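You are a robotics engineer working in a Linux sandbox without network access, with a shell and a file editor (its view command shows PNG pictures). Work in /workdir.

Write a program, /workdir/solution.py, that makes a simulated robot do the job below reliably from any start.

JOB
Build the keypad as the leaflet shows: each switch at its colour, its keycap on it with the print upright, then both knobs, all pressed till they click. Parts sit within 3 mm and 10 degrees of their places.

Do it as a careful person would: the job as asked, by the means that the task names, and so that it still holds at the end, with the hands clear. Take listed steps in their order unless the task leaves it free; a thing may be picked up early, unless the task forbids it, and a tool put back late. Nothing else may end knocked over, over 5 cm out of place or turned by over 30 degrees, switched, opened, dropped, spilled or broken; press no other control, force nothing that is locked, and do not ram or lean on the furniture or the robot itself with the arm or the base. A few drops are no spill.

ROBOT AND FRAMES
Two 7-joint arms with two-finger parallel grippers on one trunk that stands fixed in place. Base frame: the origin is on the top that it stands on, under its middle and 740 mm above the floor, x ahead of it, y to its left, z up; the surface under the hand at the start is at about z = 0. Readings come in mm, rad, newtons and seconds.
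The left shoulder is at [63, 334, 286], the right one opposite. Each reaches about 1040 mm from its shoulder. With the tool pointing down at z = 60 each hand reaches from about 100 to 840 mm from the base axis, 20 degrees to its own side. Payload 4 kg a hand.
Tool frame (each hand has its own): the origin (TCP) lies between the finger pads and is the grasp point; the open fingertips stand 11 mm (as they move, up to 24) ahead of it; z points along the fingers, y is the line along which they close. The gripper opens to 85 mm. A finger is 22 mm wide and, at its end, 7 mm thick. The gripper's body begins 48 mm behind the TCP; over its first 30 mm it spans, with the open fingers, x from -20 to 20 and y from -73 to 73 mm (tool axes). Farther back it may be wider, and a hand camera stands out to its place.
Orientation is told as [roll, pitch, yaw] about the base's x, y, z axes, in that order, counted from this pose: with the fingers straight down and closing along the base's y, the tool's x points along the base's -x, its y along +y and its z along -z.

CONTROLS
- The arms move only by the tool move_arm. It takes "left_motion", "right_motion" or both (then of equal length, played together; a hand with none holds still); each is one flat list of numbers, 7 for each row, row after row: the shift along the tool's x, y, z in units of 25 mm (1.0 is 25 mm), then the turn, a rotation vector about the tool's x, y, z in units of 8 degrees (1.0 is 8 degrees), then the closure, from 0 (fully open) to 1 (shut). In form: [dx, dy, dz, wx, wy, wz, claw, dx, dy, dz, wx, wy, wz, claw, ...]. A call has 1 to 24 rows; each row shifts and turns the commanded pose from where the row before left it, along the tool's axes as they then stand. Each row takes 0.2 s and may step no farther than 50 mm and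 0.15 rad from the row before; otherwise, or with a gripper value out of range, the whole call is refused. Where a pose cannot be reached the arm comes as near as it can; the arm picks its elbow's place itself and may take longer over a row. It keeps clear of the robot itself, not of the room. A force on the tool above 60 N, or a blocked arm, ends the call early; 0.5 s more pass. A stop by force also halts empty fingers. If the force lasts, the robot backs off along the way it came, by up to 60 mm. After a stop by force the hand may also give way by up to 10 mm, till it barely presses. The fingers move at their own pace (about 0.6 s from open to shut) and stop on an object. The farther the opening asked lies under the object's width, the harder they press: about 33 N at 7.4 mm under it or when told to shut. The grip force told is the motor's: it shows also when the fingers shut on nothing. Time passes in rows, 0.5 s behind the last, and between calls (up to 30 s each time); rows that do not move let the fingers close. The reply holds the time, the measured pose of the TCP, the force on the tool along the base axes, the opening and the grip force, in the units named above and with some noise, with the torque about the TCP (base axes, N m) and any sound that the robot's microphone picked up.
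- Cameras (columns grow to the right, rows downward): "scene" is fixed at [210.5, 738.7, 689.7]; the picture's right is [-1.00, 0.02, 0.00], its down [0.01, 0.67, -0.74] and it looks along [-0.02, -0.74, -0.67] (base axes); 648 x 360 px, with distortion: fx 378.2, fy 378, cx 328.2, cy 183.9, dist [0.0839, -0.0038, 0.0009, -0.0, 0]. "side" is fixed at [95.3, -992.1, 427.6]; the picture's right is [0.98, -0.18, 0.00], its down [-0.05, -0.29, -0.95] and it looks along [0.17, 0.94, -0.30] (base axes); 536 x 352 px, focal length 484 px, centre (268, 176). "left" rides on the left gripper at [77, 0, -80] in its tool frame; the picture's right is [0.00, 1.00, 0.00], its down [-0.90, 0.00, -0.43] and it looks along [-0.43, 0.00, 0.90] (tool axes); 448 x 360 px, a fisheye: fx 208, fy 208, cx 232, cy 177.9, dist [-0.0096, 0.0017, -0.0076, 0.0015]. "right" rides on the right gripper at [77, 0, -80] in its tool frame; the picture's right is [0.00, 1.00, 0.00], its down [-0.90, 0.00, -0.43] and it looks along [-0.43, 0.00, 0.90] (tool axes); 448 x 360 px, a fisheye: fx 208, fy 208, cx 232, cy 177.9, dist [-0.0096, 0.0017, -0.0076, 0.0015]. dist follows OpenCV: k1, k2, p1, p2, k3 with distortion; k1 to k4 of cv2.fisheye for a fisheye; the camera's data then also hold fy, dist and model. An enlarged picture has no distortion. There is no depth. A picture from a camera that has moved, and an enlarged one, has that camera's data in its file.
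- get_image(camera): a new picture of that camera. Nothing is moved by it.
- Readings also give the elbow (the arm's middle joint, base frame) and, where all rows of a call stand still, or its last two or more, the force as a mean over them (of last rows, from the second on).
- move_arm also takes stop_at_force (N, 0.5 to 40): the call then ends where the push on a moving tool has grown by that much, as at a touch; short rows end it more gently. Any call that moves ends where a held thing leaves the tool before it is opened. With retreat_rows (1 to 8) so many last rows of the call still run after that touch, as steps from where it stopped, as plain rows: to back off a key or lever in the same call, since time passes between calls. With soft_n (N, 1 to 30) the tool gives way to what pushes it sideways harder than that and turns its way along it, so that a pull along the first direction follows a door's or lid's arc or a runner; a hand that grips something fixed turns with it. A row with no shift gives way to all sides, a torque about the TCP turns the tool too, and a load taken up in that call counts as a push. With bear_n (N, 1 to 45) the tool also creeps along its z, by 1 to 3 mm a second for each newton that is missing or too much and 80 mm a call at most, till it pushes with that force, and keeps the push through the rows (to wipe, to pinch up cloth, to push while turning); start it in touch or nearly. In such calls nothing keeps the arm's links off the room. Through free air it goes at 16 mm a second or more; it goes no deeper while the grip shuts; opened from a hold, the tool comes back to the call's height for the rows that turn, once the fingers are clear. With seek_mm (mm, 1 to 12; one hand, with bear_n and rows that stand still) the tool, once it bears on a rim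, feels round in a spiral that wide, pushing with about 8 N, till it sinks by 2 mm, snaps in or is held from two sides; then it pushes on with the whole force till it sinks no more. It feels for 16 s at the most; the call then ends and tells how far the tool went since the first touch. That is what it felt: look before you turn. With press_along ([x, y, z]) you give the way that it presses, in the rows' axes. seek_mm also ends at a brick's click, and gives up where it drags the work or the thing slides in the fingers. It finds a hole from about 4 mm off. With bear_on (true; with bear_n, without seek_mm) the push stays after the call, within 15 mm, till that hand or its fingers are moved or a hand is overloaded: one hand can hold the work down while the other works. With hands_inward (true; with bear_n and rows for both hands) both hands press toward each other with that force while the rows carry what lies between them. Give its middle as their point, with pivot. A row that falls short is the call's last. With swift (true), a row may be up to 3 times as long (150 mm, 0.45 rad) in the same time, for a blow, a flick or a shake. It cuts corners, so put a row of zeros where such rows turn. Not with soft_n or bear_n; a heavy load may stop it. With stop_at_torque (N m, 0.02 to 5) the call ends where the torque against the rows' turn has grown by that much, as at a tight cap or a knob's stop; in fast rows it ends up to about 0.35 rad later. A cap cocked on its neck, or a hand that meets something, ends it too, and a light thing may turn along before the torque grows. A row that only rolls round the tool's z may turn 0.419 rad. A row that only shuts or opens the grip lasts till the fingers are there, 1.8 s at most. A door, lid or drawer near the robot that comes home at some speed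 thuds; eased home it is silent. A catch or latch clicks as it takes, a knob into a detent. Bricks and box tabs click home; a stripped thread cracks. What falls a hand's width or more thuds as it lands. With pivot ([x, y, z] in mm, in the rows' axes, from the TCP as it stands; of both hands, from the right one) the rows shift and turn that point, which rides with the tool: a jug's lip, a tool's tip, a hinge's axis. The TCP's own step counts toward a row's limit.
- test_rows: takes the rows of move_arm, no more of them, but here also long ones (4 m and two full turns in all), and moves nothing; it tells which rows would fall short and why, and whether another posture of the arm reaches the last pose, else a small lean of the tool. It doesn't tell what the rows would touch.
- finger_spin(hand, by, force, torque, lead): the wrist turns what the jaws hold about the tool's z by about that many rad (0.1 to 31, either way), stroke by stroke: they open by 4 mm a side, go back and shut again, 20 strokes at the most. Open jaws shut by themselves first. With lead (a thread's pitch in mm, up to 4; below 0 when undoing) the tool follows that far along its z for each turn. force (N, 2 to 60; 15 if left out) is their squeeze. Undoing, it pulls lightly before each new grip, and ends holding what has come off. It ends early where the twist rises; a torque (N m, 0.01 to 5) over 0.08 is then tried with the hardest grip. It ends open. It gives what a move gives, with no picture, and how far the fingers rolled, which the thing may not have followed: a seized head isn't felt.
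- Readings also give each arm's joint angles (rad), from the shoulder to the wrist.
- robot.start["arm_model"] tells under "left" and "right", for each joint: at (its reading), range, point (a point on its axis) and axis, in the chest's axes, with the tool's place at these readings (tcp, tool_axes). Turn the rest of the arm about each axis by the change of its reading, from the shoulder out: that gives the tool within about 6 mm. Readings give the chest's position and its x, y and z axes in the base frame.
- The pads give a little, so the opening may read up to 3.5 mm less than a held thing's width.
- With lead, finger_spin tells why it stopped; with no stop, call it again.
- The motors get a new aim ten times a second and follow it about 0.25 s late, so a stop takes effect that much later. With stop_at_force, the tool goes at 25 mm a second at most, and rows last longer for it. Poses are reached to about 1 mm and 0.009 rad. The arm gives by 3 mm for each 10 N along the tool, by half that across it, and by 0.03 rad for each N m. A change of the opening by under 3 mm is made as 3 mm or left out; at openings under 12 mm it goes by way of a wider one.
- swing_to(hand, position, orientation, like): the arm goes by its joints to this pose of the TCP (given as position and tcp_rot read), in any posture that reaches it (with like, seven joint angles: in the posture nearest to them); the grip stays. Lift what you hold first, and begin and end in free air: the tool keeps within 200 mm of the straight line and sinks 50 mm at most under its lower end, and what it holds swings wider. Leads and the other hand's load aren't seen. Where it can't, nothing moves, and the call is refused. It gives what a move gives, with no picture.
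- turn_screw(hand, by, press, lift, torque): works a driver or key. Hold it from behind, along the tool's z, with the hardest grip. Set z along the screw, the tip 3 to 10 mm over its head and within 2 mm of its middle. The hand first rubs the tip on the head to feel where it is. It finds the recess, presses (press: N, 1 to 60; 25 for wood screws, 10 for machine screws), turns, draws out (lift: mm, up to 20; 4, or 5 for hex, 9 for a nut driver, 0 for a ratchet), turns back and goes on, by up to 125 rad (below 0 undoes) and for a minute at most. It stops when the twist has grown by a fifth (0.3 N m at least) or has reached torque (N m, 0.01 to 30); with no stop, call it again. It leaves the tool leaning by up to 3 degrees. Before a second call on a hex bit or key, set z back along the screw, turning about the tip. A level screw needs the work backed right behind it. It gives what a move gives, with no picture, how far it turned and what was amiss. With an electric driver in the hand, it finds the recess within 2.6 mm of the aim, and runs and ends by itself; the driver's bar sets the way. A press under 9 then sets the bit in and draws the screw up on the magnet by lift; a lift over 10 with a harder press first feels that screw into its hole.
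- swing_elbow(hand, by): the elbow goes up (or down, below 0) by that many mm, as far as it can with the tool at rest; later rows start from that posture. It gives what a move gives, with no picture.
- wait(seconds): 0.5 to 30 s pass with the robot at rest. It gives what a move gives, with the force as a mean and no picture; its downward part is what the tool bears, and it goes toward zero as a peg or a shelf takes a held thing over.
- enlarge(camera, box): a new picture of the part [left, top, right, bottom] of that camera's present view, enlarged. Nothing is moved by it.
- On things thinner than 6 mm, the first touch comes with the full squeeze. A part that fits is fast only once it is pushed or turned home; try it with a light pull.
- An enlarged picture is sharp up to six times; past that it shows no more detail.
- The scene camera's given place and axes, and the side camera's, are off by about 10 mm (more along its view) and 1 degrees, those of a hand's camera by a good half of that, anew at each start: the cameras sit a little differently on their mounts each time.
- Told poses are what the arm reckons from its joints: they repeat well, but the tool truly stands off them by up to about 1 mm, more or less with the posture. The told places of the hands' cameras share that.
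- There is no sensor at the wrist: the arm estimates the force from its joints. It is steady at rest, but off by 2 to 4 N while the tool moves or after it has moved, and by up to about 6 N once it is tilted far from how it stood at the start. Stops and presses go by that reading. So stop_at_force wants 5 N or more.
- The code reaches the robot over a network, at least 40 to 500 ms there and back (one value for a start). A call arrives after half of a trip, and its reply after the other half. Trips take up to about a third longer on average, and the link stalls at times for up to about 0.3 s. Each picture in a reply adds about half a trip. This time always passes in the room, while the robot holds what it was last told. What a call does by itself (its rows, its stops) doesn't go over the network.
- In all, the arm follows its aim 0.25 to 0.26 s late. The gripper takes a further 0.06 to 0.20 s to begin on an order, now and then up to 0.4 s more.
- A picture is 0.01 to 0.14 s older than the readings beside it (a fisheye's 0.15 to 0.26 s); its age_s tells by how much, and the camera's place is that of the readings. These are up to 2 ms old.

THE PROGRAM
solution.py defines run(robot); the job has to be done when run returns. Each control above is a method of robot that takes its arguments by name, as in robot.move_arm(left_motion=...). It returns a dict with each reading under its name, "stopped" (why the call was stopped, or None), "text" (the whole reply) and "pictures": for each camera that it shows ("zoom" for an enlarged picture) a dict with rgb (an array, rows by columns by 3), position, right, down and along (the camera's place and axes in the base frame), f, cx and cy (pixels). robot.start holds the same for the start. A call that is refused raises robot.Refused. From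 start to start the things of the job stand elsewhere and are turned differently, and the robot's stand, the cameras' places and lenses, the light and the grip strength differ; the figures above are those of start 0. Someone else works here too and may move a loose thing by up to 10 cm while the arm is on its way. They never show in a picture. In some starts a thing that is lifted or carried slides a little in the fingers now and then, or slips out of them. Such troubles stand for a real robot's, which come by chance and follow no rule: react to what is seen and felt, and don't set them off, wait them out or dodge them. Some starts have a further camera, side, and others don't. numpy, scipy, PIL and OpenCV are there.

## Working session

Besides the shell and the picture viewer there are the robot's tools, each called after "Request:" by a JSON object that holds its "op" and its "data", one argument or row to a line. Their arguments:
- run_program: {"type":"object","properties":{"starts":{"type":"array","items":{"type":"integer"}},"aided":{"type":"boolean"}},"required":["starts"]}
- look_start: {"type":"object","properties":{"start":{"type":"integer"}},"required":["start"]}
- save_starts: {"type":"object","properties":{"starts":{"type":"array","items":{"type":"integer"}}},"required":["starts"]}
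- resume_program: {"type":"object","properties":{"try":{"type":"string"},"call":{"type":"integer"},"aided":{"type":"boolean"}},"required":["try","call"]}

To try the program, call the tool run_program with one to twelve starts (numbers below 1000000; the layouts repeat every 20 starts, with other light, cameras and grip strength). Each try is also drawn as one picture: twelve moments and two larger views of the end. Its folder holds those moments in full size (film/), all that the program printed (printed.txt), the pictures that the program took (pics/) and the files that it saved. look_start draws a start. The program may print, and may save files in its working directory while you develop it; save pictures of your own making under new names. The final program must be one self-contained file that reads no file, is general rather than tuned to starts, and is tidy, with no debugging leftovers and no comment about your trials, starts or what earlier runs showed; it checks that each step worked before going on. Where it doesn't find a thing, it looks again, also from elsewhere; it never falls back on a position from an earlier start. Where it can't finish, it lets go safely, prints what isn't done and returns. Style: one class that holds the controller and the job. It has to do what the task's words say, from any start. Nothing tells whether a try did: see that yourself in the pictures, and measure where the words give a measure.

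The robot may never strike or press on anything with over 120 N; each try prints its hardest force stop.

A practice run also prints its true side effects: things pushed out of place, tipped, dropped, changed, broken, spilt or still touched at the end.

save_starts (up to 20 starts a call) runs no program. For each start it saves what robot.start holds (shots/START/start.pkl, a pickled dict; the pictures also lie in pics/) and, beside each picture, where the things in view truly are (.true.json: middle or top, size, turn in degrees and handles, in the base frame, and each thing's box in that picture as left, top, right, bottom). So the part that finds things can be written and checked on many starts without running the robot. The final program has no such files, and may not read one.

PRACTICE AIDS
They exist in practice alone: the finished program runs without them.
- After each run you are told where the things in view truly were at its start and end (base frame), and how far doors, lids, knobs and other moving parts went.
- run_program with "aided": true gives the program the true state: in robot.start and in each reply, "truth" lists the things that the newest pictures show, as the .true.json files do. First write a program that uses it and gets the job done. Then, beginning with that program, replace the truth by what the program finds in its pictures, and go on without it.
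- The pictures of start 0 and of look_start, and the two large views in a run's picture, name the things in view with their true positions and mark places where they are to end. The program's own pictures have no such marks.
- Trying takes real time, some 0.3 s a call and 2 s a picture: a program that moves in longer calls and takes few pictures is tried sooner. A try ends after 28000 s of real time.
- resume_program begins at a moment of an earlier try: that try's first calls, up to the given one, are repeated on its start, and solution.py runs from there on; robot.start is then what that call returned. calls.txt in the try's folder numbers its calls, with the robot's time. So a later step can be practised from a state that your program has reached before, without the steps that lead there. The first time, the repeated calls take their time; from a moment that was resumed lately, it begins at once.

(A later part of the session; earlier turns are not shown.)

```bash
cd /workdir && sed -n 1000,1420p solution.py
```

```text
def holds(kind, frame, grip):
    """The forms of a grip, the best first: deeper or shallower, to either side, and more or less open before."""
    corners, waist = apply(frame, kind.model.corners), apply(frame, (0, 0, kind.waist))
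    found = []
    for (rank, lift), (aside, spare) in product(enumerate(grip.lifts), ((0, 10), (0, 6), (-6, 7), (6, 7))):
        tool = grip.tool @ shift(aside, 0, -lift)
        cost = 0.8 * rank + abs(aside) / 3 + (10 - spare) / 3
        opening = round(2 * abs((corners - waist) @ tool[:3, 1]).max() + spare)
        found.append(Record(tool=tool, opening=opening, held=inv(tool) @ grip.settled, cost=cost, free=None,
                            seats=grip.seats and rank < 2))
    return sorted(found, key=lambda hold: hold.cost)


def support(kind, frame):
    """What a part that is raised or propped up may be lying on."""
    corners = apply(frame, kind.model.corners)
    top = corners[:, 2].min()
    propped = kind.name == "keycap" and 5 < angle(frame[:3, 2], UP) < 60
    if propped:
        top = np.sort(corners[:, 2])[:4].max()
    body = obstacle(solid(circle(45, -20, frame[:2, 3], 8), circle(45, max(top, -5), frame[:2, 3], 8)))
    if propped:
        body.planes = np.vstack([body.planes, inv(frame)[2]])
    return body


def releases(kind, held):
    """The tilts of the tool about its closing line at which to let go of a part, and how the part then comes to rest.

    The work is the least that is still to be done to stand the part up; the cost includes it.
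    """
    return releases_of(kind.name, round(held[0, 2], 2), round(held[2, 2], 2))


@lru_cache(maxsize=None)
def releases_of(name, across, along):
    tilts = np.arange(-38, 62, 2.0)
    height = np.sin(np.radians(tilts)) * across - np.cos(np.radians(tilts)) * along
    leans = np.degrees(np.arccos(np.clip(height / max(np.hypot(across, along), 0.5), -1, 1)))
    found = []
    for rest, slack in KINDS[name].rests.items():
        costs = np.where(abs(leans - rest) <= slack, 2 * ((leans - rest) / slack) ** 2 + (tilts / 35) ** 2, np.inf)
        work = REGRIP * np.digitize(rest, (62, 125))
        found += [Record(tilt=tilt, rest=rest, work=work, cost=work + cost - (tilt / 35) ** 2)
                  for tilt, before, cost, after in zip(tilts, np.r_[np.inf, costs], costs, np.r_[costs[1:], np.inf])
                  if before > cost <= after]
    return found


def grounded(kind, frame, place):
    """The shift that puts a part at a pose on the table at a place."""
    waist, floor = apply(frame, (0, 0, kind.waist)), apply(frame, kind.hull.corners)[:, 2].min()
    return shift(*place - [waist[0], waist[1], floor])


def come_to_rest(kind, frame, rest, place):
    """The pose into which a part falls that is let go at a place."""
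    axis, tilt = frame[:3, 2], np.radians(rest)
    frame = pose(turn(swing(axis, unit(axis * [1, 1, 0]) * np.sin(tilt) + UP * np.cos(tilt))) @ frame[:3, :3])
    return grounded(kind, frame, place) @ frame


def lift_off(tool):
    return [shift(z=15) @ tool, shift(z=15) @ tool @ shift(z=-18)]


def has_room(tool, opening, obstacles, spare=0.3):
    """Whether a hand can come to a pose, move its fingers there and leave again, without touching anything."""
    points, room = hand_points(opening, 15)
    return all(clearance(apply(frame, points), room, obstacles, spare + 1) > spare
               for frame in (tool, tool @ shift(z=-8), tool @ shift(z=-20), *lift_off(tool)))


class KeypadBuilder:
    """Drives the two arms and builds the keypad with them."""

    def __init__(self, robot):
        self.robot = robot
        self.state = robot.start
        self.arms = [self.new_arm(side) for side in SHOULDERS]
        self.fixtures, self.walls, self.holders, self.clutter = [], [], [], []
        self.case, self.seated, self.done = None, (), []
        self.parts, self.sources, self.duds = [], [], []
        self.clearings = np.zeros((0, 3))
        self.clicked = False

    def new_arm(self, side):
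        model = self.robot.start["arm_model"][side]
        signs = np.sign([model["axis"][0][2], model["axis"][6][2] * -model["tool_axes"][2][2]])
        arm = Record(side=side, shoulder=SHOULDERS[side], bearing_sign=signs[0], roll_sign=signs[1], mount=MOUNT,
                     bounds=[grown(MAST, 40)], white=None, opening=WIDE, load=None, readings=3, parked=False)
        arm.aim = self.tool(arm)
        return arm

    # Moving

    def tool(self, arm):
        rotation = Rotation.from_euler("xyz", self.state[arm.side + "_tcp_rot"]).as_matrix()
        return pose(rotation @ DOWN, self.state[arm.side + "_position"])

    def width(self, arm):
        return self.state[arm.side + "_grip_width"]

    def joints(self, arm):
        return self.state[arm.side + "_joint angles"]

    def listen(self, reply):
        """Notes whether the last sound was of a part snapping home or of one popping off."""
        snap, pop = reply["text"].rfind("snap"), reply["text"].rfind("pop")
        if snap != pop:
            self.clicked = snap > pop

    def roll(self, arm):
        """The wrist's roll as posture() counts it, on the side of its end stop that the joint is on."""
        joint = arm.roll_sign * np.degrees(self.joints(arm)[6])
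        return joint + wrap(posture(arm.shoulder, arm.aim).roll - joint)

    def mind_elbow(self, arm):
        """Raises an elbow that has swung out toward something. Tells how many rows may run till the next check."""
        plain = posture(arm.shoulder, arm.aim)

        def room():
            return forearm_room(arm, self.state[arm.side + "_elbow"], plain.wrist)

        if (room() < np.minimum(95, forearm_room(arm, plain.elbow, plain.wrist) - 30)).any():
            self.state = self.robot.swing_elbow(hand=arm.side, by=70)
        return int(np.clip(room().min() / 25 - 1, 1, 24))

    def play(self, arm, frames, **options):
        """Runs the tool through closely spaced poses. Tells whether it came to the last one."""
        arm.parked = False
        while frames:
            count = 24 if alike(arm.aim, frames[-1], 45, 5) else self.mind_elbow(arm)
            batch, frames = frames[:count], frames[count:]
            rows = motion_rows(arm.aim, batch, arm.opening)
            self.state = self.robot.move_arm(**{arm.side + "_motion": rows}, **options)
            arm.aim, reached = batch[-1], self.tool(arm)
            self.listen(self.state)
            if self.state["stopped"] or "short" in self.state["text"]:
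                arm.aim, arm.readings = reached, 1
                return False
        if not alike(arm.aim, reached, 3, 2):
            return False
        arm.readings += 1
        error = inv(arm.aim) @ reached
        gain = max(1 / arm.readings, 0.25)
        arm.aim = arm.aim @ pose(turn(gain * Rotation.from_matrix(error[:3, :3]).as_rotvec()), gain * error[:3, 3])
        return True

    def follow(self, arm, path, **options):
        return self.play(arm, subdivide(arm.aim, path) + path[-1:], **options)

    def set_grip(self, arm, opening):
        if opening != arm.opening:
            arm.opening = opening
            self.play(arm, [arm.aim])

    def in_reach(self, arm, path):
        try:
            reply = self.robot.test_rows(**{arm.side + "_motion": motion_rows(arm.aim, path, arm.opening)})
        except self.robot.Refused:
            return False
        return "fall short" not in reply["text"]

    def obstacles(self, but=(), tight=False):
        """All that is known to stand on the table, but for some loose parts. Unless tight, with margins for doubt."""
        bodies = ROBOT_BODY + list(map(half_space, self.walls)) + ([] if tight else self.clutter)
        bodies += [grown(body, -1 if tight else 10) for body in self.fixtures]
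        bodies += [grown(body, -2.5 if tight else 0) for body in self.holders]
        if self.case is not None:
            bodies += [obstacle(body, self.case) for body in CASE]
            bodies += [obstacle(KINDS[name].hull, self.case @ shift(*at, KINDS[name].seat)) for name, at in self.seated]
        for part in self.parts:
            if not among(part, but):
                bodies.append(obstacle(ANY_PART, shift(*part.place[:2])) if part.frame is None
                              else obstacle(part.kind.hull, part.frame))
        return bodies

    def routes(self, arm, start, roll, goal, load=None):
        """Ways between two poses that touch nothing, the most direct first, each with the roll at its end."""
        points, room = hand_points(*[GAPE if load or arm.opening <= GAPE else arm.opening] * 2)
        if load:
            cargo = apply(load.held, load.part.kind.hull.corners)
            points, room = np.vstack([points, cargo]), np.r_[room, np.zeros(len(cargo))]
        obstacles = self.obstacles(but=[load and load.part])
        spares = [min(clearance(apply(end, points), room, obstacles) - 1, 8) for end in (start, goal)]

        def is_free(first, path):
            return all(strain(arm, frame) < np.inf for frame in path[:-1]) and all(
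                clearance(apply(frame, points), room, obstacles)
                >= min([8] + [spare + gap(frame, end) / 25 for spare, end in zip(spares, (start, goal))])
                for frame in subdivide(first, path, 15, 12))

        final = posture(arm.shoulder, goal).roll
        if alike(start, goal, 130, 20) and is_free(start, [goal]):
            yield [goal], roll + wrap(final - roll)
        out, back = (next((way for way in ways_out(end) if is_free(end, [way, shift(z=120) @ way])), end)
                     for end in (start, goal))
        roll += wrap(posture(arm.shoulder, out).roll - roll)
        inward = unit([280, 0, 0] - (start[:3, 3] + goal[:3, 3]) / 2 * [1, 1, 0])
        for final in [final] + [final - np.copysign(360, final)] * int(abs(final) > 120):
            rolls = roll, final + wrap(posture(arm.shoulder, back).roll - final)
            paths = (distinct(start, [out, *transit(arm.shoulder, out, back, rolls, height, inward * bow), back, goal])
                     for height, bow in product((90, 150, 240, 350), (0, 90)))
            yield from islice(((path, final) for path in paths if is_free(start, path)), 3)

    def travel(self, arm, goal, then=()):
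        """Brings the tool to a pose through free air, in such a way that it could go on through some more."""
        for path, _ in self.routes(arm, arm.aim, self.roll(arm), goal, arm.load):
            if self.in_reach(arm, path + list(then)):
                arrived = self.follow(arm, path)
                self.mind_elbow(arm)
                return arrived
        return False

    def is_twisted(self, arm, limit):
        joints = self.joints(arm)
        return abs(joints[2]) > limit or abs(joints[4]) > 2 or joints[5] < 0

    def swing_to(self, arm, goal):
        """Takes an arm by its joints to a pose, and into the plain posture."""
        joints, plain = self.joints(arm), posture(arm.shoulder, goal)
        like = np.array([arm.bearing_sign * np.radians(plain.bearing), 0, 0, joints[3], 0, abs(joints[5]),
                         arm.roll_sign * np.radians(plain.roll)])
        orientation = Rotation.from_matrix(goal[:3, :3] @ DOWN).as_euler("xyz")
        with suppress(self.robot.Refused):
            self.state = self.robot.swing_to(hand=arm.side, position=goal[:3, 3].tolist(),
                                             orientation=orientation.tolist(), like=like.tolist())
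            arm.aim, arm.readings = self.tool(arm), 1

    def go_high(self, arm, offset, tilt):
        """Brings the hand to a station, and there the joints back to the plain posture if they have drifted from it."""
        goal = station(arm.shoulder, offset, tilt)
        if any(wall @ goal[:, 3] < 130 for wall in self.walls) or not self.travel(arm, goal):
            return False
        if self.is_twisted(arm, 0.4):
            self.swing_to(arm, self.tool(arm))
        return True

    def edge_toward(self, arm, goal):
        """Takes one short step up, and as nearly toward a pose as it can."""
        steps = [shift(*aside) @ arm.aim for aside in [(0, 0, 70), *circle(70, 25, sides=8)]]
        return any(self.travel(arm, step) for step in sorted(steps, key=lambda step: gap(step, goal))[:5])

    def park(self, arm):
        """Takes an arm up and to its own side, clear of the work. A wrist that has flipped is first turned back.

        For want of a whole way there it goes step by step, and at the last by its joints.
        """
        if not arm.parked and self.joints(arm)[5] < 0:
            self.go_high(arm, 190, 30)
        home = station(arm.shoulder, 260, 0)
        for attempt in range(8):
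            arm.parked = arm.parked or any(self.go_high(arm, offset, 0) for offset in (440, 380, 320, 260))
            if arm.parked:
                return
            if attempt > 4 or not self.edge_toward(arm, home):
                self.swing_to(arm, home)
        raise RuntimeError(f"the {arm.side} arm finds no way out")

    def make_way(self, arm):
        for other in self.arms:
            if other is not arm or self.is_twisted(arm, 1.5):
                self.park(other)

    # Looking

    def picture(self, arm, centre, half):
        """An enlarged picture round a pixel of a hand's camera."""
        lens = self.robot.start["pictures"][arm.side]
        size = np.array(lens["rgb"].shape[1::-1])
        half = int(np.clip(half, 37, size.min() // 2))
        centre = np.clip(np.round(centre), half, size - half).astype(int)
        zoom = self.robot.enlarge(camera=arm.side, box=[*(centre - half).tolist(), *(centre + half).tolist()])
        self.listen(zoom)
        return new_view(zoom["pictures"]["zoom"], self.tool(arm), self.width(arm), arm)

    def look(self, arm, point, size):
        """An enlarged picture of so many mm round a point."""
        lens = self.robot.start["pictures"][arm.side]
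        local = apply(inv(self.tool(arm) @ arm.mount), point)
        centre = (lens["cx"], lens["cy"]) + unit(local[:2]) * lens["f"] * np.radians(angle(local, UP))
        return self.picture(arm, centre, lens["f"] * np.arctan(size / 2 / norm(local)))

    def look_around(self, arm):
        return [self.picture(arm, centre, 60) for centre in product((122, 232, 342), (62, 165))]

    def calibrate(self):
        """Raises both hands, and finds how each one's camera sits from pictures of its fingers."""
        for arm in sorted(self.arms, key=lambda arm: -abs(arm.aim[1, 3])):
            self.follow(arm, [shift(z=max(370 - arm.aim[2, 3], 0)) @ arm.aim])
            self.set_grip(arm, WIDE)
            self.go_high(arm, 210, -15)
        for arm in self.arms:
            views, share = [], 0
            for offset, tilt in ((80, -15), (80, 30), (210, 0), (140, -25)):
                if share < 0.74:
                    self.go_high(arm, offset, tilt)
                    views += [self.look(arm, apply(arm.aim, (0, side * 45, -8)), 65) for side in (-1, 1)]
                    if len(views) > 2:
                        arm.mount, share = find_mount(views[-4:])
            self.go_high(arm, 210, -15)

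    def survey(self, stations):
        """Looks over the whole table with both hands: for the case, the loose parts, and all that is in the way."""
        views = []
        for arm in self.arms:
            if self.case is not None:
                self.make_way(arm)
            own = [view for offset, tilt in stations if self.go_high(arm, offset, tilt)
                   for view in self.look_around(arm)]
            if arm.white is None:
                arm.white = table_colour(own or self.look_around(arm))
            views += own
        case, share = find_case(views, self.seated)
        if share < 0.45:
            return False
        if self.case is None:
            self.fixtures, self.walls = find_obstacles(stereo_points(views), case)
            for arm in self.arms:
                arm.bounds += [grown(body, 10) for body in self.fixtures] + list(map(half_space, self.walls))
        self.case, self.holders = case, find_holders(views)
        self.clutter = find_clutter(views, [obstacle(CASE[0], case), *self.holders, *ROBOT_BODY])
        former, self.parts = self.parts, []
        for colour in [*COLOURS, "black"]:
            spots = find_spots(views, colour, case_patches(case, self.seated, colour), self.fixtures)
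            least = (0.5 if colour == "black" else 0.2) - 0.2 * (stations is OTHER_STATIONS)
            self.parts += [spot for spot in spots
                           if spot.belief > least and not (colour == "black" and self.neighbours(spot, 19))]
        for part, old in product(self.parts, former):
            if part.colour == old.colour and norm(part.place - old.place) < 15:
                part.kind, part.tried, part.landed = old.kind, old.tried, old.landed
        places = grid(np.arange(150, 560, 15), span(300, 15), [0])
        self.clearings = places[bare_places(views, places, 30)]
        return True

    def neighbours(self, part, reach):
        return sorted((other for other in self.parts if other is not part and norm(other.place - part.place) < reach),
                      key=lambda other: norm(other.place - part.place))

    def can_see_from(self, tool, point, obstacles):
        points, room = hand_points(GAPE, GAPE)
        return (clearance(apply(tool, points), room, obstacles) > 5
                and in_sight(point + 12 * UP, (tool @ MOUNT)[:3, 3], ROBOT_BODY + self.fixtures))

    def watch(self, point, shunned, least_back):
        """Pictures of a point from two sides, by the hand that gets there best and not from the shunned poses."""
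        obstacles, options, refused = self.obstacles(), [], []
        case = obstacle(CASE[0], self.case)
        rim = [corner for corner in point + np.array(circle(8, -4, sides=4)) if depth_in(case, corner) < -1]
        for cost, (first, second) in vantages(point, least_back):
            if cost < 8:
                cost += gap(first, self.case) / 150 + 5 * sum(twist(first, tool) < 50 for tool in shunned)
                cost += sum(not in_sight(corner, (tool @ MOUNT)[:3, 3], [case])
                            for corner, tool in product(rim, (first, second)))
                options += [(cost + (strain(arm, first) + strain(arm, second)) / 2 + norm(arm.shoulder - point) / 300
                             + (1.5 if arm.parked else twist(first, arm.aim) / 200), arm, first, second)
                            for arm in self.arms]
        for cost, arm, first, second in sorted(options, key=itemgetter(0)):
            if cost == np.inf or len(refused) > 16:
                break
            if (not any(other is arm and alike(first, tool, 50, 12) for other, tool in refused)
                    and all(self.can_see_from(tool, point, obstacles) for tool in (first, second))):
                self.make_way(arm)
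                self.set_grip(arm, GAPE)
                if self.travel(arm, first, then=[second]):
                    views = [self.look(arm, point, 75)]
                    if self.travel(arm, second):
                        shunned.append(first)
                        return views + [self.look(arm, point, 75)]
                refused.append((arm, first))
        return []

    def is_over(self, point, at):
        return norm(apply(inv(self.case), point)[:2] - at) < 8

    def is_on_seat(self, kind, frame, at):
        local = inv(self.case @ shift(*at, kind.seat)) @ frame
        return norm(local[:3, 3] / [4, 4, 2]) < 1 and angle(local[:3, 2], UP) < 6

    def inspect(self, part):
        """Finds out what a part is and how it lies. Forgets it if it is not there, or is something else."""
        shunned, sureness = [], None
        back = 90 if part.kind is None and norm(part.place - self.case[:3, 3]) > 380 else 0
        for _ in range(3):
            beside = [(name, at) for name, at in self.seated if not self.is_over(part.place, at)]
            known = case_patches(self.case, beside, part.colour)
            seen = [min(blobs(view, part.colour, known), key=lambda blob: norm(blob.place - part.place), default=None)
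                    for view in self.watch(part.place, shunned, back)]
            if not any(seen):
                break
            if all(blob and blob.whole for blob in seen):
                kinds = [KINDS["keycap"]] if ("switch", HOLES.get(part.colour)) in beside else kinds_of(part.colour)
                kind, frame, sureness = identify(part.colour, kinds, seen)
                margin = 1
                if kind.name == "keycap" and angle(frame[:3, 2], UP) < 62:
                    frame, margin = print_upright([blob.view for blob in seen], frame)
                if sureness < 0.35 or any(name == kind.name and self.is_on_seat(kind, frame, at)
                                          for name, at in self.seated):
                    break
                if sureness > 0.6 and margin > 0.12:
                    part.kind, part.frame, part.place = kind, frame, apply(frame, (0, 0, kind.waist))
                    self.forget(*[other for other in self.neighbours(part, 12) if other.colour == part.colour])
                    return True
                back *= sureness < 0.5
            part.place = next(blob for blob in seen if blob).place
        if sureness is not None:
            self.duds.append(part)
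        self.forget(part)
        return False

    def forget(self, *parts):
        self.parts = [part for part in self.parts if not among(part, parts)]

    def is_dud(self, part):
        return any(dud.colour == part.colour and norm(dud.place - part.place) < 15 for dud in self.duds)

    def doubt(self, part, step):
        """Ranks the spots that may be a step's part: like parts tend to lie together, and not far from the case."""
```

```bash
cd /workdir && sed -n 1420,1832p solution.py
```

```text
        """Ranks the spots that may be a step's part: like parts tend to lie together, and not far from the case."""
        if part.kind is step.kind:
            return 0
        apart = np.mean([norm(place - part.place) for kind, place in self.sources if kind is step.kind] or [0])
        return 2 - part.belief + (apart + norm(part.place - self.case[:3, 3])) / 400

    def find(self, step):
        """The loose part for a step, freshly looked at. If it is not where it was, the table is looked over anew."""
        for stations in (None, STATIONS, OTHER_STATIONS):
            if stations and not self.survey(stations):
                continue
            likely = [part for part in self.parts if part.colour == step.colour and (
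                stations is OTHER_STATIONS or part.kind is step.kind or part.kind is None and not self.is_dud(part))]
            for part in sorted(likely, key=lambda part: self.doubt(part, step)):
                if among(part, self.parts):
                    found = self.inspect(part)
                    if found and part.kind is step.kind:
                        return part
                    if not (found or stations):
                        break
        return None

    # Planning

    def seat(self, step, spin, held):
        """The tool's pose that has a held part on its seat."""
        return self.case @ shift(*step.at, step.kind.seat) @ pose(about("z", spin)) @ inv(held)

    def effort(self, arm, tool, part):
        """How awkward a pose is for an arm; the more so if it has come to nothing with this part before."""
        return strain(arm, tool) + REGRIP * sum(other is arm and alike(tool, old, 20, 25) for other, old in part.tried)

    def new_task(self, part, step):
        """What planning for a part needs: all that is in its way, and where each arm could set it down."""
        obstacles = self.obstacles(but=[part])
        room, elbow_room = (np.min([-depth_in(body, self.clearings + 10 * UP) for body in bodies], axis=0)
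                            for bodies in (obstacles, ROBOT_BODY + self.fixtures + self.clutter))
        places = {arm.side: [] for arm in self.arms}
        for arm in self.arms:
            options = [(strain(arm, tool_at(place + 30 * UP, heading(place - arm.shoulder))) / 2
                        + 30 / near + 100 / far + norm(place - self.case[:3, 3]) / 250
                        + 1.5 * sum(norm(place - old) < 30 for old in part.landed), place)
                       for place, near, far in zip(self.clearings, room, elbow_room) if near > 22]
            for cost, place in sorted(options, key=itemgetter(0)):
                if len(places[arm.side]) < 8 and all(norm(place - other) > 60 for _, other in places[arm.side]):
                    places[arm.side].append((cost, place))
        return Record(part=part, step=step, obstacles=obstacles, places=places, outlooks={})

    def outlook(self, task, frame):
        """What it would cost to go on with a part from a pose."""
        key = tuple((frame[:3] + 0.013).round(1).ravel())
        if task.step and key not in task.outlooks:
            task.outlooks[key] = next(self.plans(task, frame, task.obstacles, False), [4 * REGRIP])[0]
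        return task.outlooks.get(key, 0)

    def landings(self, task, arm, held, release):
        """Tool poses that set a held part down on bare table, with their costs; the best for going on first."""
        kind = task.part.kind

        def standing(yaw, place):
            tool = tool_at(place, yaw) @ pose(about("y", release.tilt))
            return grounded(kind, tool @ held, place) @ tool

        def refine(tool, place):
            outlook = self.outlook(task, come_to_rest(kind, tool @ held, release.rest, place))
            yield max(outlook - release.work, 0), tool

        options = []
        if has_room(standing(0, np.zeros(3)), GAPE, []):
            for (cost, place), yaw in product(task.places[arm.side], range(0, 360, 30)):
                tool = standing(yaw, place)
                options.append((cost + self.effort(arm, tool, task.part), (tool, place)))
        return ((cost, tool) for cost, tool in best_first(options, refine) if has_room(tool, GAPE, task.obstacles))

    def plans(self, task, frame, obstacles, in_full):
        """Ways to take a part at a pose and put it in, or else to set it down more handily; the cheapest first.

        Unless in full, only the plain grips are tried, and it is left open where the part would be set down.
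        """
        part, step = task.part, task.step

        def goals(arm, hold, spin, release):
            if release:
                return list(islice(self.landings(task, arm, hold.held, release), 2)) if in_full else [(2, None)]
            seat = self.seat(step, spin, hold.held)
            return [(0, seat)] if hold.seats and has_room(seat, 24, task.obstacles) else []

        def refine(arm, grip, spin, release):
            grip.holds = grip.holds or holds(part.kind, frame, grip)
            for hold in grip.holds:
                if hold.free is None:
                    hold.free = has_room(hold.tool, hold.opening, obstacles)
                ends = hold.free and goals(arm, hold, spin, release)
                if ends:
                    plan = dict(arm=arm, part=part, hold=hold, held=hold.held, spin=spin)
                    return [(hold.cost + cost, Record(**plan, goal=goal)) for cost, goal in ends]
            return []

        options = []
        for grip, arm in product(grips(part.kind, frame, in_full), self.arms):
            cost, held = grip.cost + self.effort(arm, grip.tool, part) + 1.5 * arm.parked, inv(grip.tool) @ grip.settled
            if cost < np.inf:
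                for spin in part.kind.spins if step and grip.seats else ():
                    seat = self.seat(step, spin, held)
                    options.append((cost + self.effort(arm, seat, part) + twist(grip.tool, seat) / 200,
                                    (arm, grip, spin, None)))
                options += [(cost + REGRIP - 2 + release.cost, (arm, grip, None, release))
                            for release in releases(part.kind, held)]
        return best_first(options, refine)

    def rehearse(self, plan):
        """Whether the arm can go through a plan from where it is. If not, notes the pose that it cannot come to."""
        arm, tool = plan.arm, plan.hold.tool
        self.make_way(arm)
        self.set_grip(arm, min(arm.opening, GAPE))
        lifted, over, missed = lift_off(tool), shift(z=40) @ plan.goal, tool
        for there, roll in islice(self.routes(arm, arm.aim, self.roll(arm), tool @ shift(z=-22)), 3):
            if self.in_reach(arm, there + [tool]):
                if any(self.in_reach(arm, there + [tool] + lifted + onward + [shift(z=-8) @ plan.goal])
                       for onward, _ in islice(self.routes(arm, lifted[-1], roll, over, plan), 3)):
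                    return True
                missed = plan.goal
                break
        plan.part.tried.append((arm, missed))
        return False

    def choose(self, part, step, brushing=False):
        """The best plan for a part that an arm can go through. If brushing, the fingers may graze light things."""
        obstacles = self.obstacles(self.parts, tight=True) if brushing else self.obstacles([part])
        obstacles.append(support(part.kind, part.frame))
        before = len(part.tried)
        for _, plan in islice(self.plans(self.new_task(part, step), part.frame, obstacles, True), 200):
            missed = part.tried[before:]
            if len(missed) > 20:
                break
            if not any(arm is plan.arm and alike(tool, end, 15, 8)
                       for arm, tool in missed for end in (plan.hold.tool, plan.goal)) and self.rehearse(plan):
                return plan
        return None

    # Handling

    def feel(self, arm, goal, force=7, step=2.0):
        """Moves slowly to a pose, or till something is in the way. Tells how far from the pose the tool ended."""
        self.play(arm, subdivide(arm.aim, [goal], step) + [goal], stop_at_force=force)
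        return gap(self.tool(arm), goal)

    def rise(self, arm, height):
        return self.follow(arm, [shift(z=height) @ arm.aim])

    def let_go(self, arm):
        """Opens the fingers a little and draws them back. What they held is to be looked for under them."""
        part, held = arm.load.part, arm.load.held
        arm.load, arm.aim = None, self.tool(arm)
        part.place, part.frame = apply(arm.aim @ held, (0, 0, part.kind.waist)), None
        part.place[2] = min(part.place[2], 32 if norm((part.place - self.case[:3, 3])[:2]) < 70 else 12)
        self.set_grip(arm, max(round(self.width(arm) + 9), 23))
        self.follow(arm, [arm.aim @ shift(z=-14), shift(z=12) @ arm.aim @ shift(z=-14)])

    def has_load(self, arm):
        """Whether the hand still holds its part."""
        if arm.load and abs(self.width(arm) - arm.load.width) > 5:
            self.let_go(arm)
        return arm.load is not None

    def last_look(self, plan):
        """Brings the fingers near a part, looking at it from two sides on the way. Tells how it truly lies."""
        arm, part, kind, tool = plan.arm, plan.part, plan.part.kind, plan.hold.tool
        before, obstacles, views = tool @ shift(z=-22), self.obstacles(), []
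        glances = [(strain(arm, before @ shift(*aside)) + cost, before @ shift(*aside)) for cost, aside in (
            (0, (-70, 0, -45)), (1, (-40, 50, -45)), (1, (-40, -50, -45)), (4, (0, 0, -60)))]
        for cost, glance in sorted(glances, key=itemgetter(0)):
            if (cost < np.inf and self.can_see_from(glance, part.place, obstacles)
                    and self.travel(arm, glance, [before, tool])):
                views.append(self.look(arm, part.place, 50))
                break
        if not self.travel(arm, before, [tool]):
            return None
        views.append(self.look(arm, part.place, 45))
        views = [view for view in views if in_sight(part.place, view.eye, ROBOT_BODY)]
        if not views:
            return part.frame
        guesses = [part.frame] + best_shifts(views, kind.model, part.frame, grid(*[span(3, 0.6)] * 3), 0.5)
        frame, sureness = best_fit(fit_part(views, part.colour, kind, guess, 4) for guess in guesses)
        if sureness < 0.55 or fit_pose(views[-1:], kind.model, frame, (0.6, 0.3), (0.5, 0.5, 0.5, 1, 1, 1))[1] < 0.4:
            return None
        waist = apply(frame, (0, 0, kind.waist))
        too_high = np.median([0, waist[2] - part.place[2], apply(frame, kind.model.corners)[:, 2].min()])
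        ray = unit(waist - views[-1].eye)
        return shift(*ray * too_high / max(-ray[2], 0.6)) @ frame

    def take(self, plan):
        """Grips a part and lifts it. Tells whether the hand has it."""
        arm, part, kind, held = plan.arm, plan.part, plan.part.kind, plan.held.copy()
        self.set_grip(arm, plan.hold.opening)
        frame = self.last_look(plan)
        if frame is None:
            part.tried.append((arm, plan.hold.tool))
            return False
        tool = frame @ inv(part.frame) @ plan.hold.tool
        self.follow(arm, [tool @ shift(z=-15)])
        if self.feel(arm, tool) < 2.5:
            self.set_grip(arm, 0)
        if arm.opening or not -5 < self.width(arm) - np.ptp(apply(held, kind.model.corners)[:, 1]) < 6:
            part.tried.append((arm, tool))
            self.set_grip(arm, plan.hold.opening)
            self.follow(arm, [tool @ shift(z=-25)])
            return False
        waist = apply(held, (0, 0, kind.waist))
        held[:3, 3] += (apply(inv(self.tool(arm)) @ tool, waist) - waist) * [1, 0, 1]
        arm.load = Record(part=part, held=held, width=self.width(arm))
        self.sources.append((kind, part.place))
        if plan.spin is not None:
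            arm.load.seen = self.seen_in_hand(arm)
        self.follow(arm, lift_off(arm.aim))
        return self.has_load(arm)

    def seen_in_hand(self, arm):
        """Where a held part seems to be in the hand, if it can only slide along the fingers."""
        kind, tool = arm.load.part.kind, self.tool(arm)
        frame = tool @ pose(DOWN, arm.load.held[:3, 3])
        views = [self.look(arm, apply(frame, (0, 0, kind.waist)), 45)]
        guesses = [frame] + best_shifts(views, kind.model, frame, span(9, 0.3)[:, None] * frame[:3, 2], 0.3, 2)
        frame, share = best_fit(fit_pose(views, kind.model, guess, (0.8, 0.5, 0.3), (0.03, 0.3, 3, 1, 1, 1))
                                for guess in guesses)
        return inv(tool) @ frame, share

    def put_down(self, arm, step, planned=()):
        """Stands the held part on bare table."""
        part, held = arm.load.part, arm.load.held
        task = self.new_task(part, step)
        others = best_first([(release.cost, [release]) for release in releases(part.kind, held)],
                            lambda release: islice(self.landings(task, arm, held, release), 12))
        for tool in chain(planned, (tool for _, tool in others)):
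            there = self.travel(arm, shift(z=40) @ tool, [tool]) and self.follow(arm, [shift(z=20) @ tool])
            if not self.has_load(arm):
                return
            if there:
                if self.feel(arm, shift(z=-0.8) @ tool) < 9:
                    break
                self.rise(arm, 25)
                self.clearings = self.clearings[norm(self.clearings - (tool @ held)[:3, 3], axis=1) > 25]
        else:
            self.feel(arm, shift(z=TIP - arm.aim[2, 3]) @ arm.aim)
        self.let_go(arm)
        part.landed.append(part.place)

    def track_case(self, arm, step, size):
        """Finds the case again from where the hand is, near where it was last seen."""
        target = np.array([*step.at, PLATE])
        view = self.look(arm, apply(self.case, (target + [0, 0, PLATE]) / 2 if size > 130 else target), size)
        case, share = fit_case([view], self.seated, self.case)
        if share > 0.55:
            self.case = case
        return share > 0.55

    def search_case(self, arm):
        """Looks round from higher up for a case that has been moved."""
        views = []
        for height in (130, 100):
            self.travel(arm, shift(z=height) @ arm.aim)
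            views += self.look_around(arm)
            case, share = find_case(views, self.seated)
            if share > 0.5:
                self.case = case
                return True
        return False

    def hover(self, arm, step, spin):
        """Brings the held part just over its seat, with the case freshly measured."""
        for _ in range(3):
            seat = self.seat(step, spin, arm.load.held)
            there = (has_room(seat, 24, self.obstacles(but=[arm.load.part]))
                     and self.travel(arm, shift(z=40) @ seat, [shift(z=-8) @ seat]))
            if not self.has_load(arm):
                return False
            if not there:
                arm.load.part.tried.append((arm, seat))
                return False
            if self.track_case(arm, step, 170):
                self.follow(arm, [shift(z=step.kind.hover + 5) @ self.seat(step, spin, arm.load.held)])
                if not self.has_load(arm) or self.track_case(arm, step, 110):
                    return self.has_load(arm)
            if not (self.search_case(arm) and self.has_load(arm)):
                return False
        return False

    def press(self, arm, bottom):
        """Pushes down, harder each time, till there is a click or the fingers have slid past the pose for that."""
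        for force, depth, pace in ((25, 26, 1.2), (40, 40, 1.8), (40, 44, 3.0)):
            if not self.clicked and arm.aim[2, 3] > bottom[2, 3] - 3:
                self.feel(arm, shift(z=-depth) @ arm.aim, force, pace)
                if not self.state["stopped"]:
                    self.rise(arm, self.tool(arm)[2, 3] - arm.aim[2, 3])

    def insert(self, arm, step, spin):
        """Puts the held part on its seat, presses it and lets go. Keeps it if it has slid or finds no way in."""
        kind, load = step.kind, arm.load
        for offset in ((0, 0), (0, 0), (0.9, 0), (-0.9, 0), (0, 0.9), (0, -0.9), (1.8, 0), (-1.8, 0)):
            self.clicked = False
            if not self.hover(arm, step, spin):
                return
            (first, clear), (now, still) = load.seen, self.seen_in_hand(arm)
            if gap(first, now) > 0.8 or still < 0.6 * clear:
                return
            seat = self.seat(step, spin, load.held) @ shift(*offset)
            self.follow(arm, [shift(z=kind.hover) @ seat])
            if self.has_load(arm):
                self.feel(arm, shift(z=-2.5) @ seat, 7, 1.0)
            if not self.has_load(arm):
                return
            if self.clicked or self.tool(arm)[2, 3] - seat[2, 3] < kind.loose:
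                self.press(arm, seat)
                self.let_go(arm)
                return
            self.rise(arm, 12)

    def is_in(self, arm, step):
        """Whether a step's part shows on its seat. A bare switch looks somewhat like its keycap."""
        frame = self.case @ shift(*step.at, step.kind.seat)
        view = self.look(arm, apply(frame, (0, 0, step.kind.waist)), 50)
        least = 0.7 if step.kind.name == "keycap" and not self.clicked else 0.5
        return overlap(view, step.colour, step.kind, frame) > least

    def secure(self, arm, step):
        """Whether a step's part is on its seat under the open hand. Presses it if it has not clicked there yet."""
        if not self.is_over(arm.aim[:3, 3], step.at):
            return False
        if not self.clicked and self.is_in(arm, step):
            self.press_with_tips(arm, step)
        return self.is_in(arm, step)

    def press_with_tips(self, arm, step):
        """Presses a part that sits loose on its seat with the shut fingertips."""
        self.set_grip(arm, 0)
        height = step.kind.seat + step.kind.model.corners[:, 2].max() + TIP
        top = pose(turn(swing(arm.aim[:3, 2], -UP)) @ arm.aim[:3, :3], apply(self.case, (*step.at, height)))
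        if self.follow(arm, [shift(z=5) @ top]):
            self.press(arm, shift(z=-3) @ top)
        self.rise(arm, 25)
        self.set_grip(arm, GAPE)

    # The job

    def plan_for(self, part, step):
        """A plan for a part, or for a neighbour that is in its way."""
        for other in self.neighbours(part, 48):
            if other.frame is None and among(other, self.parts):
                self.inspect(other)
        plan = self.choose(part, step)
        for other in self.neighbours(part, 48):
            plan = plan or other.frame is not None and self.choose(other, None)
        return plan or self.choose(part, step, brushing=True)

    def fit(self, step):
        """Gets one part onto the case. Tells whether it is on its seat."""
        self.clicked = False
        for attempt in range(1, 17):
            if attempt % 6 == 0:
                self.survey(STATIONS)
            part = self.find(step)
            plan = part and self.plan_for(part, step)
            if not plan:
                return False
            arm = plan.arm
            if plan.spin is None:
                if self.take(plan):
                    self.put_down(arm, step if plan.part is part else None, [plan.goal])
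                continue
            on_seat = self.is_on_seat(part.kind, part.frame, step.at)
            if on_seat:
                self.travel(arm, plan.hold.tool @ shift(z=-26))
            elif self.take(plan):
                self.insert(arm, step, plan.spin)
            if self.has_load(arm):
                self.put_down(arm, step)
            elif self.secure(arm, step) and (self.clicked or on_seat):
                self.forget(part)
                self.seated += ((step.kind.name, step.at),)
                self.done += [step] * self.clicked
                return True
        return False

    def park_both(self):
        for arm in self.arms:
            self.park(arm)

    def build(self):
        """Does the whole job. What fails is tried again from the parked arms, at once and before the next stage."""
        self.calibrate()
        if not any(self.survey(stations) for stations in (STATIONS, OTHER_STATIONS)):
            return
        for kind in KINDS.values():
            missed = []
            for step in STEPS:
                ready = kind.name != "keycap" or ("switch", step.at) in self.seated
                if step.kind is kind and ready and not self.fit(step):
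                    self.park_both()
                    missed += [] if self.fit(step) else [step]
            for step in missed:
                self.fit(step)
        self.park_both()


def run(robot):
    builder = KeypadBuilder(robot)
    try:
        builder.build()
    except RuntimeError as trouble:
        print(f"Gave up: {trouble}.")
    for step in STEPS:
        if not among(step, builder.done):
            print(f"Not done: the {step.colour} {step.kind.name} is not clicked home.")
```

```bash
cd /workdir && python - <<'E'
import ast,collections
src=open('solution.py').read(); t=ast.parse(src)
uses=collections.Counter()
for n in ast.walk(t):
    if isinstance(n,ast.Name) and isinstance(n.ctx,ast.Load): uses[n.id]+=1
    if isinstance(n,ast.Attribute) and isinstance(n.ctx,ast.Load): uses[n.attr]+=1
defs=[]
for n in ast.walk(t):
    if isinstance(n,(ast.FunctionDef,ast.ClassDef)): defs.append(n.name)
    if isinstance(n,(ast.Import,ast.ImportFrom)): defs+=[a.asname or a.name for a in n.names]
    if isinstance(n,ast.Name) and isinstance(n.ctx,ast.Store): defs.append(n.id)
    if isinstance(n,ast.Attribute) and isinstance(n.ctx,ast.Store): defs.append(n.attr)
print('unused',sorted({d for d in defs if not uses[d]}))
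import builtins
alln=set(defs)|{a.arg for n in ast.walk(t) if isinstance(n,ast.arguments) for a in n.args+n.kwonlyargs+([n.vararg] if n.vararg else [])+([n.kwarg] if n.kwarg else [])}|set(dir(builtins))|{n.name for n in ast.walk(t) if isinstance(n,ast.ExceptHandler)}
print('undefined',sorted({n.id for n in ast.walk(t) if isinstance(n,ast.Name)}-alln))
E
cp -r src src_v6; cp solution.py final_v6.py; md5sum solution.py
```

```text
unused ['_', '__init__', 'run']
undefined []
6225ecc81adcde4e70b856fe67a78f35  solution.py
```

Request:
{"op": "run_program", "data": {
  "starts": [56,57,58,59,60,61]
}}

```text
start 56: the program ran to its end; ended at 1784 s after 1364 calls; force stops 0; side effects: none; picture: runs/029_start56/film.png
truly, at the start (base frame, mm): keypad case middle [272.0, 175.0, 18.0], turned 41.0 degrees; red key switch middle [372.0, 389.0, 9.0], turned 10.0 degrees; red keycap middle [397.0, -66.0, 5.0], turned -114.0 degrees; orange key switch middle [135.0, 324.0, 9.0], turned 83.0 degrees; orange keycap middle [226.0, -18.0, 5.0], turned -4.0 degrees; yellow key switch middle [389.0, 316.0, 8.0], turned -177.0 degrees; yellow keycap middle [337.0, 36.0, 11.0], turned -84.0 degrees; green key switch middle [119.0, 422.0, 9.0], turned 123.0 degrees; green keycap middle [285.0, -192.0, 5.0], turned 148.0 degrees; teal key switch middle [199.0, 339.0, 9.0], turned 103.0 degrees; teal keycap middle [153.0, 171.0, 5.0], turned 156.0 degrees; blue key switch middle [317.0, 347.0, 13.0], turned 82.0 degrees; blue keycap middle [210.0, -202.0, 5.0], turned 51.0 degrees; purple key switch middle [293.0, 392.0, 18.0], turned -90.0 degrees; purple keycap middle [275.0, -109.0, 11.0], turned -170.0 degrees; pink key switch middle [354.0, 447.0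, 13.0], turned -138.0 degrees
truly, at the end (base frame, mm): keypad case middle [271.0, 171.0, 18.0], turned 42.0 degrees; red key switch middle [214.0, 154.0, 23.0], turned 132.0 degrees; red keycap middle [214.0, 154.0, 33.0], turned 42.0 degrees; orange key switch middle [231.0, 168.0, 23.0], turned 42.0 degrees; orange keycap middle [231.0, 168.0, 33.0], turned 42.0 degrees; yellow key switch middle [247.0, 183.0, 23.0], turned 42.0 degrees; yellow keycap middle [247.0, 183.0, 33.0], turned 42.0 degrees; green key switch middle [263.0, 198.0, 23.0], turned 42.0 degrees; green keycap middle [263.0, 198.0, 33.0], turned 42.0 degrees; teal key switch middle [247.0, 118.0, 23.0], turned 132.0 degrees; teal keycap middle [247.0, 118.0, 33.0], turned 42.0 degrees; blue key switch middle [502.0, 154.0, 8.0], turned -54.0 degrees; blue keycap middle [210.0, -202.0, 5.0], turned 51.0 degrees; purple key switch middle [279.0, 148.0, 23.0], turned -48.0 degrees; purple keycap middle [279.0, 148.0, 33.0], turned 42.0 degrees; pink key switch middle [296.0, 162.0, 23.0], turned 42.0 degrees
Not done: the blue switch is not clicked home.
Not done: the blue keycap is not clicked home.

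start 57: the program ran to its end; ended at 906 s after 932 calls; force stops 0; side effects: none; picture: runs/029_start57/film.png
truly, at the start (base frame, mm): keypad case middle [270.0, 108.0, 18.0], turned -76.0 degrees; red key switch middle [372.0, 320.0, 18.0], turned -93.0 degrees; red keycap middle [384.0, -127.0, 8.0], turned -88.0 degrees; orange key switch middle [123.0, 288.0, 9.0], turned -37.0 degrees; orange keycap middle [134.0, -4.0, 5.0], turned -130.0 degrees; yellow key switch middle [367.0, 232.0, 18.0], turned -93.0 degrees; yellow keycap middle [355.0, -41.0, 11.0], turned -82.0 degrees; green key switch middle [274.0, 379.0, 9.0], turned -8.0 degrees; green keycap middle [255.0, -144.0, 5.0], turned 29.0 degrees; teal key switch middle [162.0, 231.0, 9.0], turned -104.0 degrees; teal keycap middle [161.0, 59.0, 5.0], turned 54.0 degrees; blue key switch middle [370.0, 276.0, 18.0], turned -93.0 degrees; blue keycap middle [360.0, -173.0, 11.0], turned -84.0 degrees; purple key switch middle [290.0, 367.0, 8.0], turned -114.0 degrees; purple keycap middle [314.0, -130.0, 11.0], turned 0.0 degrees; pink key switch middle [437.0, 413.0, 9.0], turned -3.0 degrees
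truly, at the end (base frame, mm): keypad case middle [268.0, 105.0, 18.0], turned -73.0 degrees; red key switch middle [275.0, 164.0, 23.0], turned -73.0 degrees; red keycap middle [275.0, 164.0, 33.0], turned -73.0 degrees; orange key switch middle [282.0, 143.0, 23.0], turned -72.0 degrees; orange keycap middle [282.0, 143.0, 33.0], turned -73.0 degrees; yellow key switch middle [289.0, 122.0, 23.0], turned -73.0 degrees; yellow keycap middle [289.0, 122.0, 33.0], turned -73.0 degrees; green key switch middle [295.0, 101.0, 23.0], turned -73.0 degrees; green keycap middle [295.0, 101.0, 33.0], turned -73.0 degrees; teal key switch middle [230.0, 149.0, 23.0], turned -73.0 degrees; teal keycap middle [230.0, 149.0, 33.0], turned -73.0 degrees; blue key switch middle [236.0, 128.0, 23.0], turned -72.0 degrees; blue keycap middle [236.0, 128.0, 33.0], turned -73.0 degrees; purple key switch middle [243.0, 107.0, 23.0], turned -73.0 degrees; purple keycap middle [243.0, 107.0, 33.0], turned -73.0 degrees; pink key switch middle [249.0, 86.0, 23.0], turned 17.0 degrees

start 58: the program ran to its end; ended at 793 s after 806 calls; force stops 0; side effects: none; picture: runs/029_start58/film.png
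truly, at the start (base frame, mm): keypad case middle [196.0, -22.0, 18.0], turned -178.0 degrees; red key switch middle [419.0, 256.0, 18.0], turned -85.0 degrees; red keycap middle [337.0, -202.0, 11.0], turned -87.0 degrees; orange key switch middle [246.0, 146.0, 9.0], turned -110.0 degrees; orange keycap middle [323.0, -30.0, 5.0], turned 171.0 degrees; yellow key switch middle [427.0, 168.0, 18.0], turned -85.0 degrees; yellow keycap middle [369.0, 16.0, 5.0], turned -83.0 degrees; green key switch middle [112.0, 217.0, 9.0], turned 1.0 degrees; green keycap middle [220.0, -180.0, 5.0], turned 113.0 degrees; teal key switch middle [182.0, 93.0, 9.0], turned 2.0 degrees; teal keycap middle [319.0, -114.0, 11.0], turned -29.0 degrees; blue key switch middle [423.0, 212.0, 18.0], turned -85.0 degrees; blue keycap middle [275.0, -310.0, 5.0], turned 8.0 degrees; purple key switch middle [283.0, 176.0, 9.0], turned 30.0 degrees; purple keycap middle [268.0, -246.0, 9.0], turned -73.0 degrees; pink key switch middle [415.0, 300.0, 18.0], turned -85.0 degrees
truly, at the end (base frame, mm): keypad case middle [195.0, -21.0, 18.0], turned -178.0 degrees; red key switch middle [250.0, -44.0, 23.0], turned -88.0 degrees; red keycap middle [250.0, -44.0, 33.0], turned -178.0 degrees; orange key switch middle [228.0, -45.0, 23.0], turned -88.0 degrees; orange keycap middle [228.0, -45.0, 33.0], turned -178.0 degrees; yellow key switch middle [206.0, -45.0, 23.0], turned -88.0 degrees; yellow keycap middle [206.0, -45.0, 33.0], turned -179.0 degrees; green key switch middle [184.0, -46.0, 23.0], turned 91.0 degrees; green keycap middle [184.0, -46.0, 33.0], turned -178.0 degrees; teal key switch middle [249.0, 4.0, 23.0], turned 2.0 degrees; teal keycap middle [249.0, 4.0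, 33.0], turned -178.0 degrees; blue key switch middle [227.0, 3.0, 23.0], turned -88.0 degrees; blue keycap middle [227.0, 3.0, 33.0], turned -178.0 degrees; purple key switch middle [205.0, 3.0, 23.0], turned 1.0 degrees; purple keycap middle [205.0, 3.0, 33.0], turned -179.0 degrees; pink key switch middle [183.0, 2.0, 23.0], turned -88.0 degrees

start 59: the program ran to its end; ended at 894 s after 921 calls; force stops 0; side effects: none; picture: runs/029_start59/film.png
truly, at the start (base frame, mm): keypad case middle [285.0, 118.0, 18.0], turned -81.0 degrees; red key switch middle [381.0, 365.0, 9.0], turned 57.0 degrees; red keycap middle [437.0, 10.0, 5.0], turned 62.0 degrees; orange key switch middle [189.0, 290.0, 9.0], turned 156.0 degrees; orange keycap middle [166.0, 4.0, 5.0], turned 66.0 degrees; yellow key switch middle [430.0, 224.0, 9.0], turned -120.0 degrees; yellow keycap middle [377.0, 94.0, 5.0], turned -46.0 degrees; green key switch middle [250.0, 447.0, 9.0], turned -113.0 degrees; green keycap middle [173.0, -176.0, 5.0], turned 82.0 degrees; teal key switch middle [168.0, 158.0, 9.0], turned 178.0 degrees; teal keycap middle [293.0, -14.0, 11.0], turned -95.0 degrees; blue key switch middle [337.0, 298.0, 18.0], turned -90.0 degrees; blue keycap middle [470.0, -88.0, 5.0], turned -123.0 degrees; purple key switch middle [187.0, 349.0, 9.0], turned -65.0 degrees; purple keycap middle [177.0, -71.0, 5.0], turned -46.0 degrees; pink key switch middle [294.0, 440.0, 9.0], turned -42.0 degrees
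truly, at the end (base frame, mm): keypad case middle [281.0, 117.0, 18.0], turned -79.0 degrees; red key switch middle [295.0, 175.0, 23.0], turned 102.0 degrees; red keycap middle [295.0, 175.0, 33.0], turned -79.0 degrees; orange key switch middle [300.0, 154.0, 23.0], turned -169.0 degrees; orange keycap middle [300.0, 154.0, 33.0], turned -78.0 degrees; yellow key switch middle [304.0, 132.0, 23.0], turned -79.0 degrees; yellow keycap middle [304.0, 132.0, 33.0], turned -79.0 degrees; green key switch middle [308.0, 110.0, 23.0], turned -168.0 degrees; green keycap middle [308.0, 110.0, 33.0], turned -79.0 degrees; teal key switch middle [248.0, 166.0, 23.0], turned -169.0 degrees; teal keycap middle [248.0, 166.0, 33.0], turned -79.0 degrees; blue key switch middle [253.0, 144.0, 23.0], turned -79.0 degrees; blue keycap middle [253.0, 144.0, 33.0], turned -79.0 degrees; purple key switch middle [257.0, 123.0, 23.0], turned 11.0 degrees; purple keycap middle [257.0, 123.0, 33.0], turned -79.0 degrees; pink key switch middle [261.0, 101.0, 23.0], turned -78.0 degrees

start 60: the program ran to its end; ended at 1002 s after 930 calls; force stops 0; side effects: none; picture: runs/029_start60/film.png
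truly, at the start (base frame, mm): keypad case middle [179.0, 17.0, 18.0], turned 132.0 degrees; red key switch middle [409.0, 281.0, 12.0], turned -5.0 degrees; red keycap middle [369.0, -166.0, 5.0], turned -146.0 degrees; orange key switch middle [200.0, 183.0, 9.0], turned -46.0 degrees; orange keycap middle [162.0, -178.0, 5.0], turned -53.0 degrees; yellow key switch middle [297.0, 121.0, 9.0], turned -67.0 degrees; yellow keycap middle [287.0, -114.0, 11.0], turned -84.0 degrees; green key switch middle [96.0, 246.0, 9.0], turned 20.0 degrees; green keycap middle [270.0, -250.0, 11.0], turned -154.0 degrees; teal key switch middle [295.0, 171.0, 9.0], turned -23.0 degrees; teal keycap middle [212.0, -118.0, 8.0], turned 46.0 degrees; blue key switch middle [408.0, 82.0, 9.0], turned 167.0 degrees; blue keycap middle [175.0, -294.0, 5.0], turned 145.0 degrees; purple key switch middle [175.0, 232.0, 9.0], turned -37.0 degrees; purple keycap middle [243.0, -202.0, 11.0], turned -2.0 degrees; pink key switch middle [383.0, 378.0, 9.0], turned 23.0 degrees
truly, at the end (base frame, mm): keypad case middle [178.0, 18.0, 18.0], turned 132.0 degrees; red key switch middle [195.0, -39.0, 23.0], turned 132.0 degrees; red keycap middle [195.0, -39.0, 33.0], turned 132.0 degrees; orange key switch middle [181.0, -23.0, 23.0], turned -48.0 degrees; orange keycap middle [181.0, -23.0, 33.0], turned 132.0 degrees; yellow key switch middle [166.0, -6.0, 23.0], turned -48.0 degrees; yellow keycap middle [166.0, -6.0, 33.0], turned 132.0 degrees; green keycap middle [151.0, 10.0, 33.0], turned 132.0 degrees; teal key switch middle [231.0, -7.0, 23.0], turned -48.0 degrees; teal keycap middle [231.0, -7.0, 33.0], turned 132.0 degrees; blue key switch middle [217.0, 9.0, 23.0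], turned 132.0 degrees; blue keycap middle [217.0, 9.0, 33.0], turned 131.0 degrees; purple key switch middle [202.0, 26.0, 23.0], turned -48.0 degrees; purple keycap middle [202.0, 26.0, 33.0], turned 132.0 degrees; pink key switch middle [187.0, 42.0, 23.0], turned 42.0 degrees; pink keycap middle [187.0, 42.0, 33.0], turned 132.0 degrees

start 61: the program ran to its end; ended at 1693 s after 1096 calls; force stops 0; side effects: none; picture: runs/029_start61/film.png
truly, at the start (base frame, mm): keypad case middle [133.0, 134.0, 18.0], turned -57.0 degrees; red key switch middle [425.0, 358.0, 9.0], turned -93.0 degrees; red keycap middle [360.0, -45.0, 10.0], turned 58.0 degrees; orange key switch middle [261.0, 275.0, 9.0], turned 110.0 degrees; orange keycap middle [293.0, 42.0, 11.0], turned -4.0 degrees; yellow key switch middle [260.0, 226.0, 9.0], turned -159.0 degrees; yellow keycap middle [328.0, 183.0, 5.0], turned 81.0 degrees; green key switch middle [190.0, 521.0, 9.0], turned -25.0 degrees; green keycap middle [283.0, -70.0, 10.0], turned -60.0 degrees; teal key switch middle [296.0, 302.0, 8.0], turned 34.0 degrees; teal keycap middle [293.0, 86.0, 11.0], turned -95.0 degrees; blue key switch middle [236.0, 402.0, 9.0], turned -6.0 degrees; blue keycap middle [443.0, -88.0, 5.0], turned 138.0 degrees; purple key switch middle [245.0, 477.0, 9.0], turned 142.0 degrees; purple keycap middle [194.0, -36.0, 5.0], turned -62.0 degrees; pink key switch middle [456.0, 555.0, 9.0], turned -165.0 degrees
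truly, at the end (base frame, mm): keypad case middle [131.0, 129.0, 18.0], turned -55.0 degrees; red key switch middle [121.0, 187.0, 23.0], turned 35.0 degrees; red keycap middle [121.0, 187.0, 33.0], turned -55.0 degrees; orange key switch middle [133.0, 169.0, 23.0], turned 125.0 degrees; orange keycap middle [133.0, 169.0, 33.0], turned -55.0 degrees; yellow key switch middle [146.0, 151.0, 23.0], turned -145.0 degrees; yellow keycap middle [146.0, 151.0, 33.0], turned -56.0 degrees; green key switch middle [158.0, 133.0, 23.0], turned -145.0 degrees; green keycap middle [158.0, 133.0, 33.0], turned -55.0 degrees; teal key switch middle [81.0, 160.0, 23.0], turned 125.0 degrees; teal keycap middle [81.0, 160.0, 33.0], turned -55.0 degrees; blue key switch middle [94.0, 142.0, 23.0], turned 35.0 degrees; blue keycap middle [94.0, 142.0, 33.0], turned -55.0 degrees; purple key switch middle [106.0, 124.0, 23.0], turned 35.0 degrees; purple keycap middle [106.0, 124.0, 33.0], turned -55.0 degrees; pink key switch middle [119.0, 106.0, 23.0], turned 125.0 degrees
```

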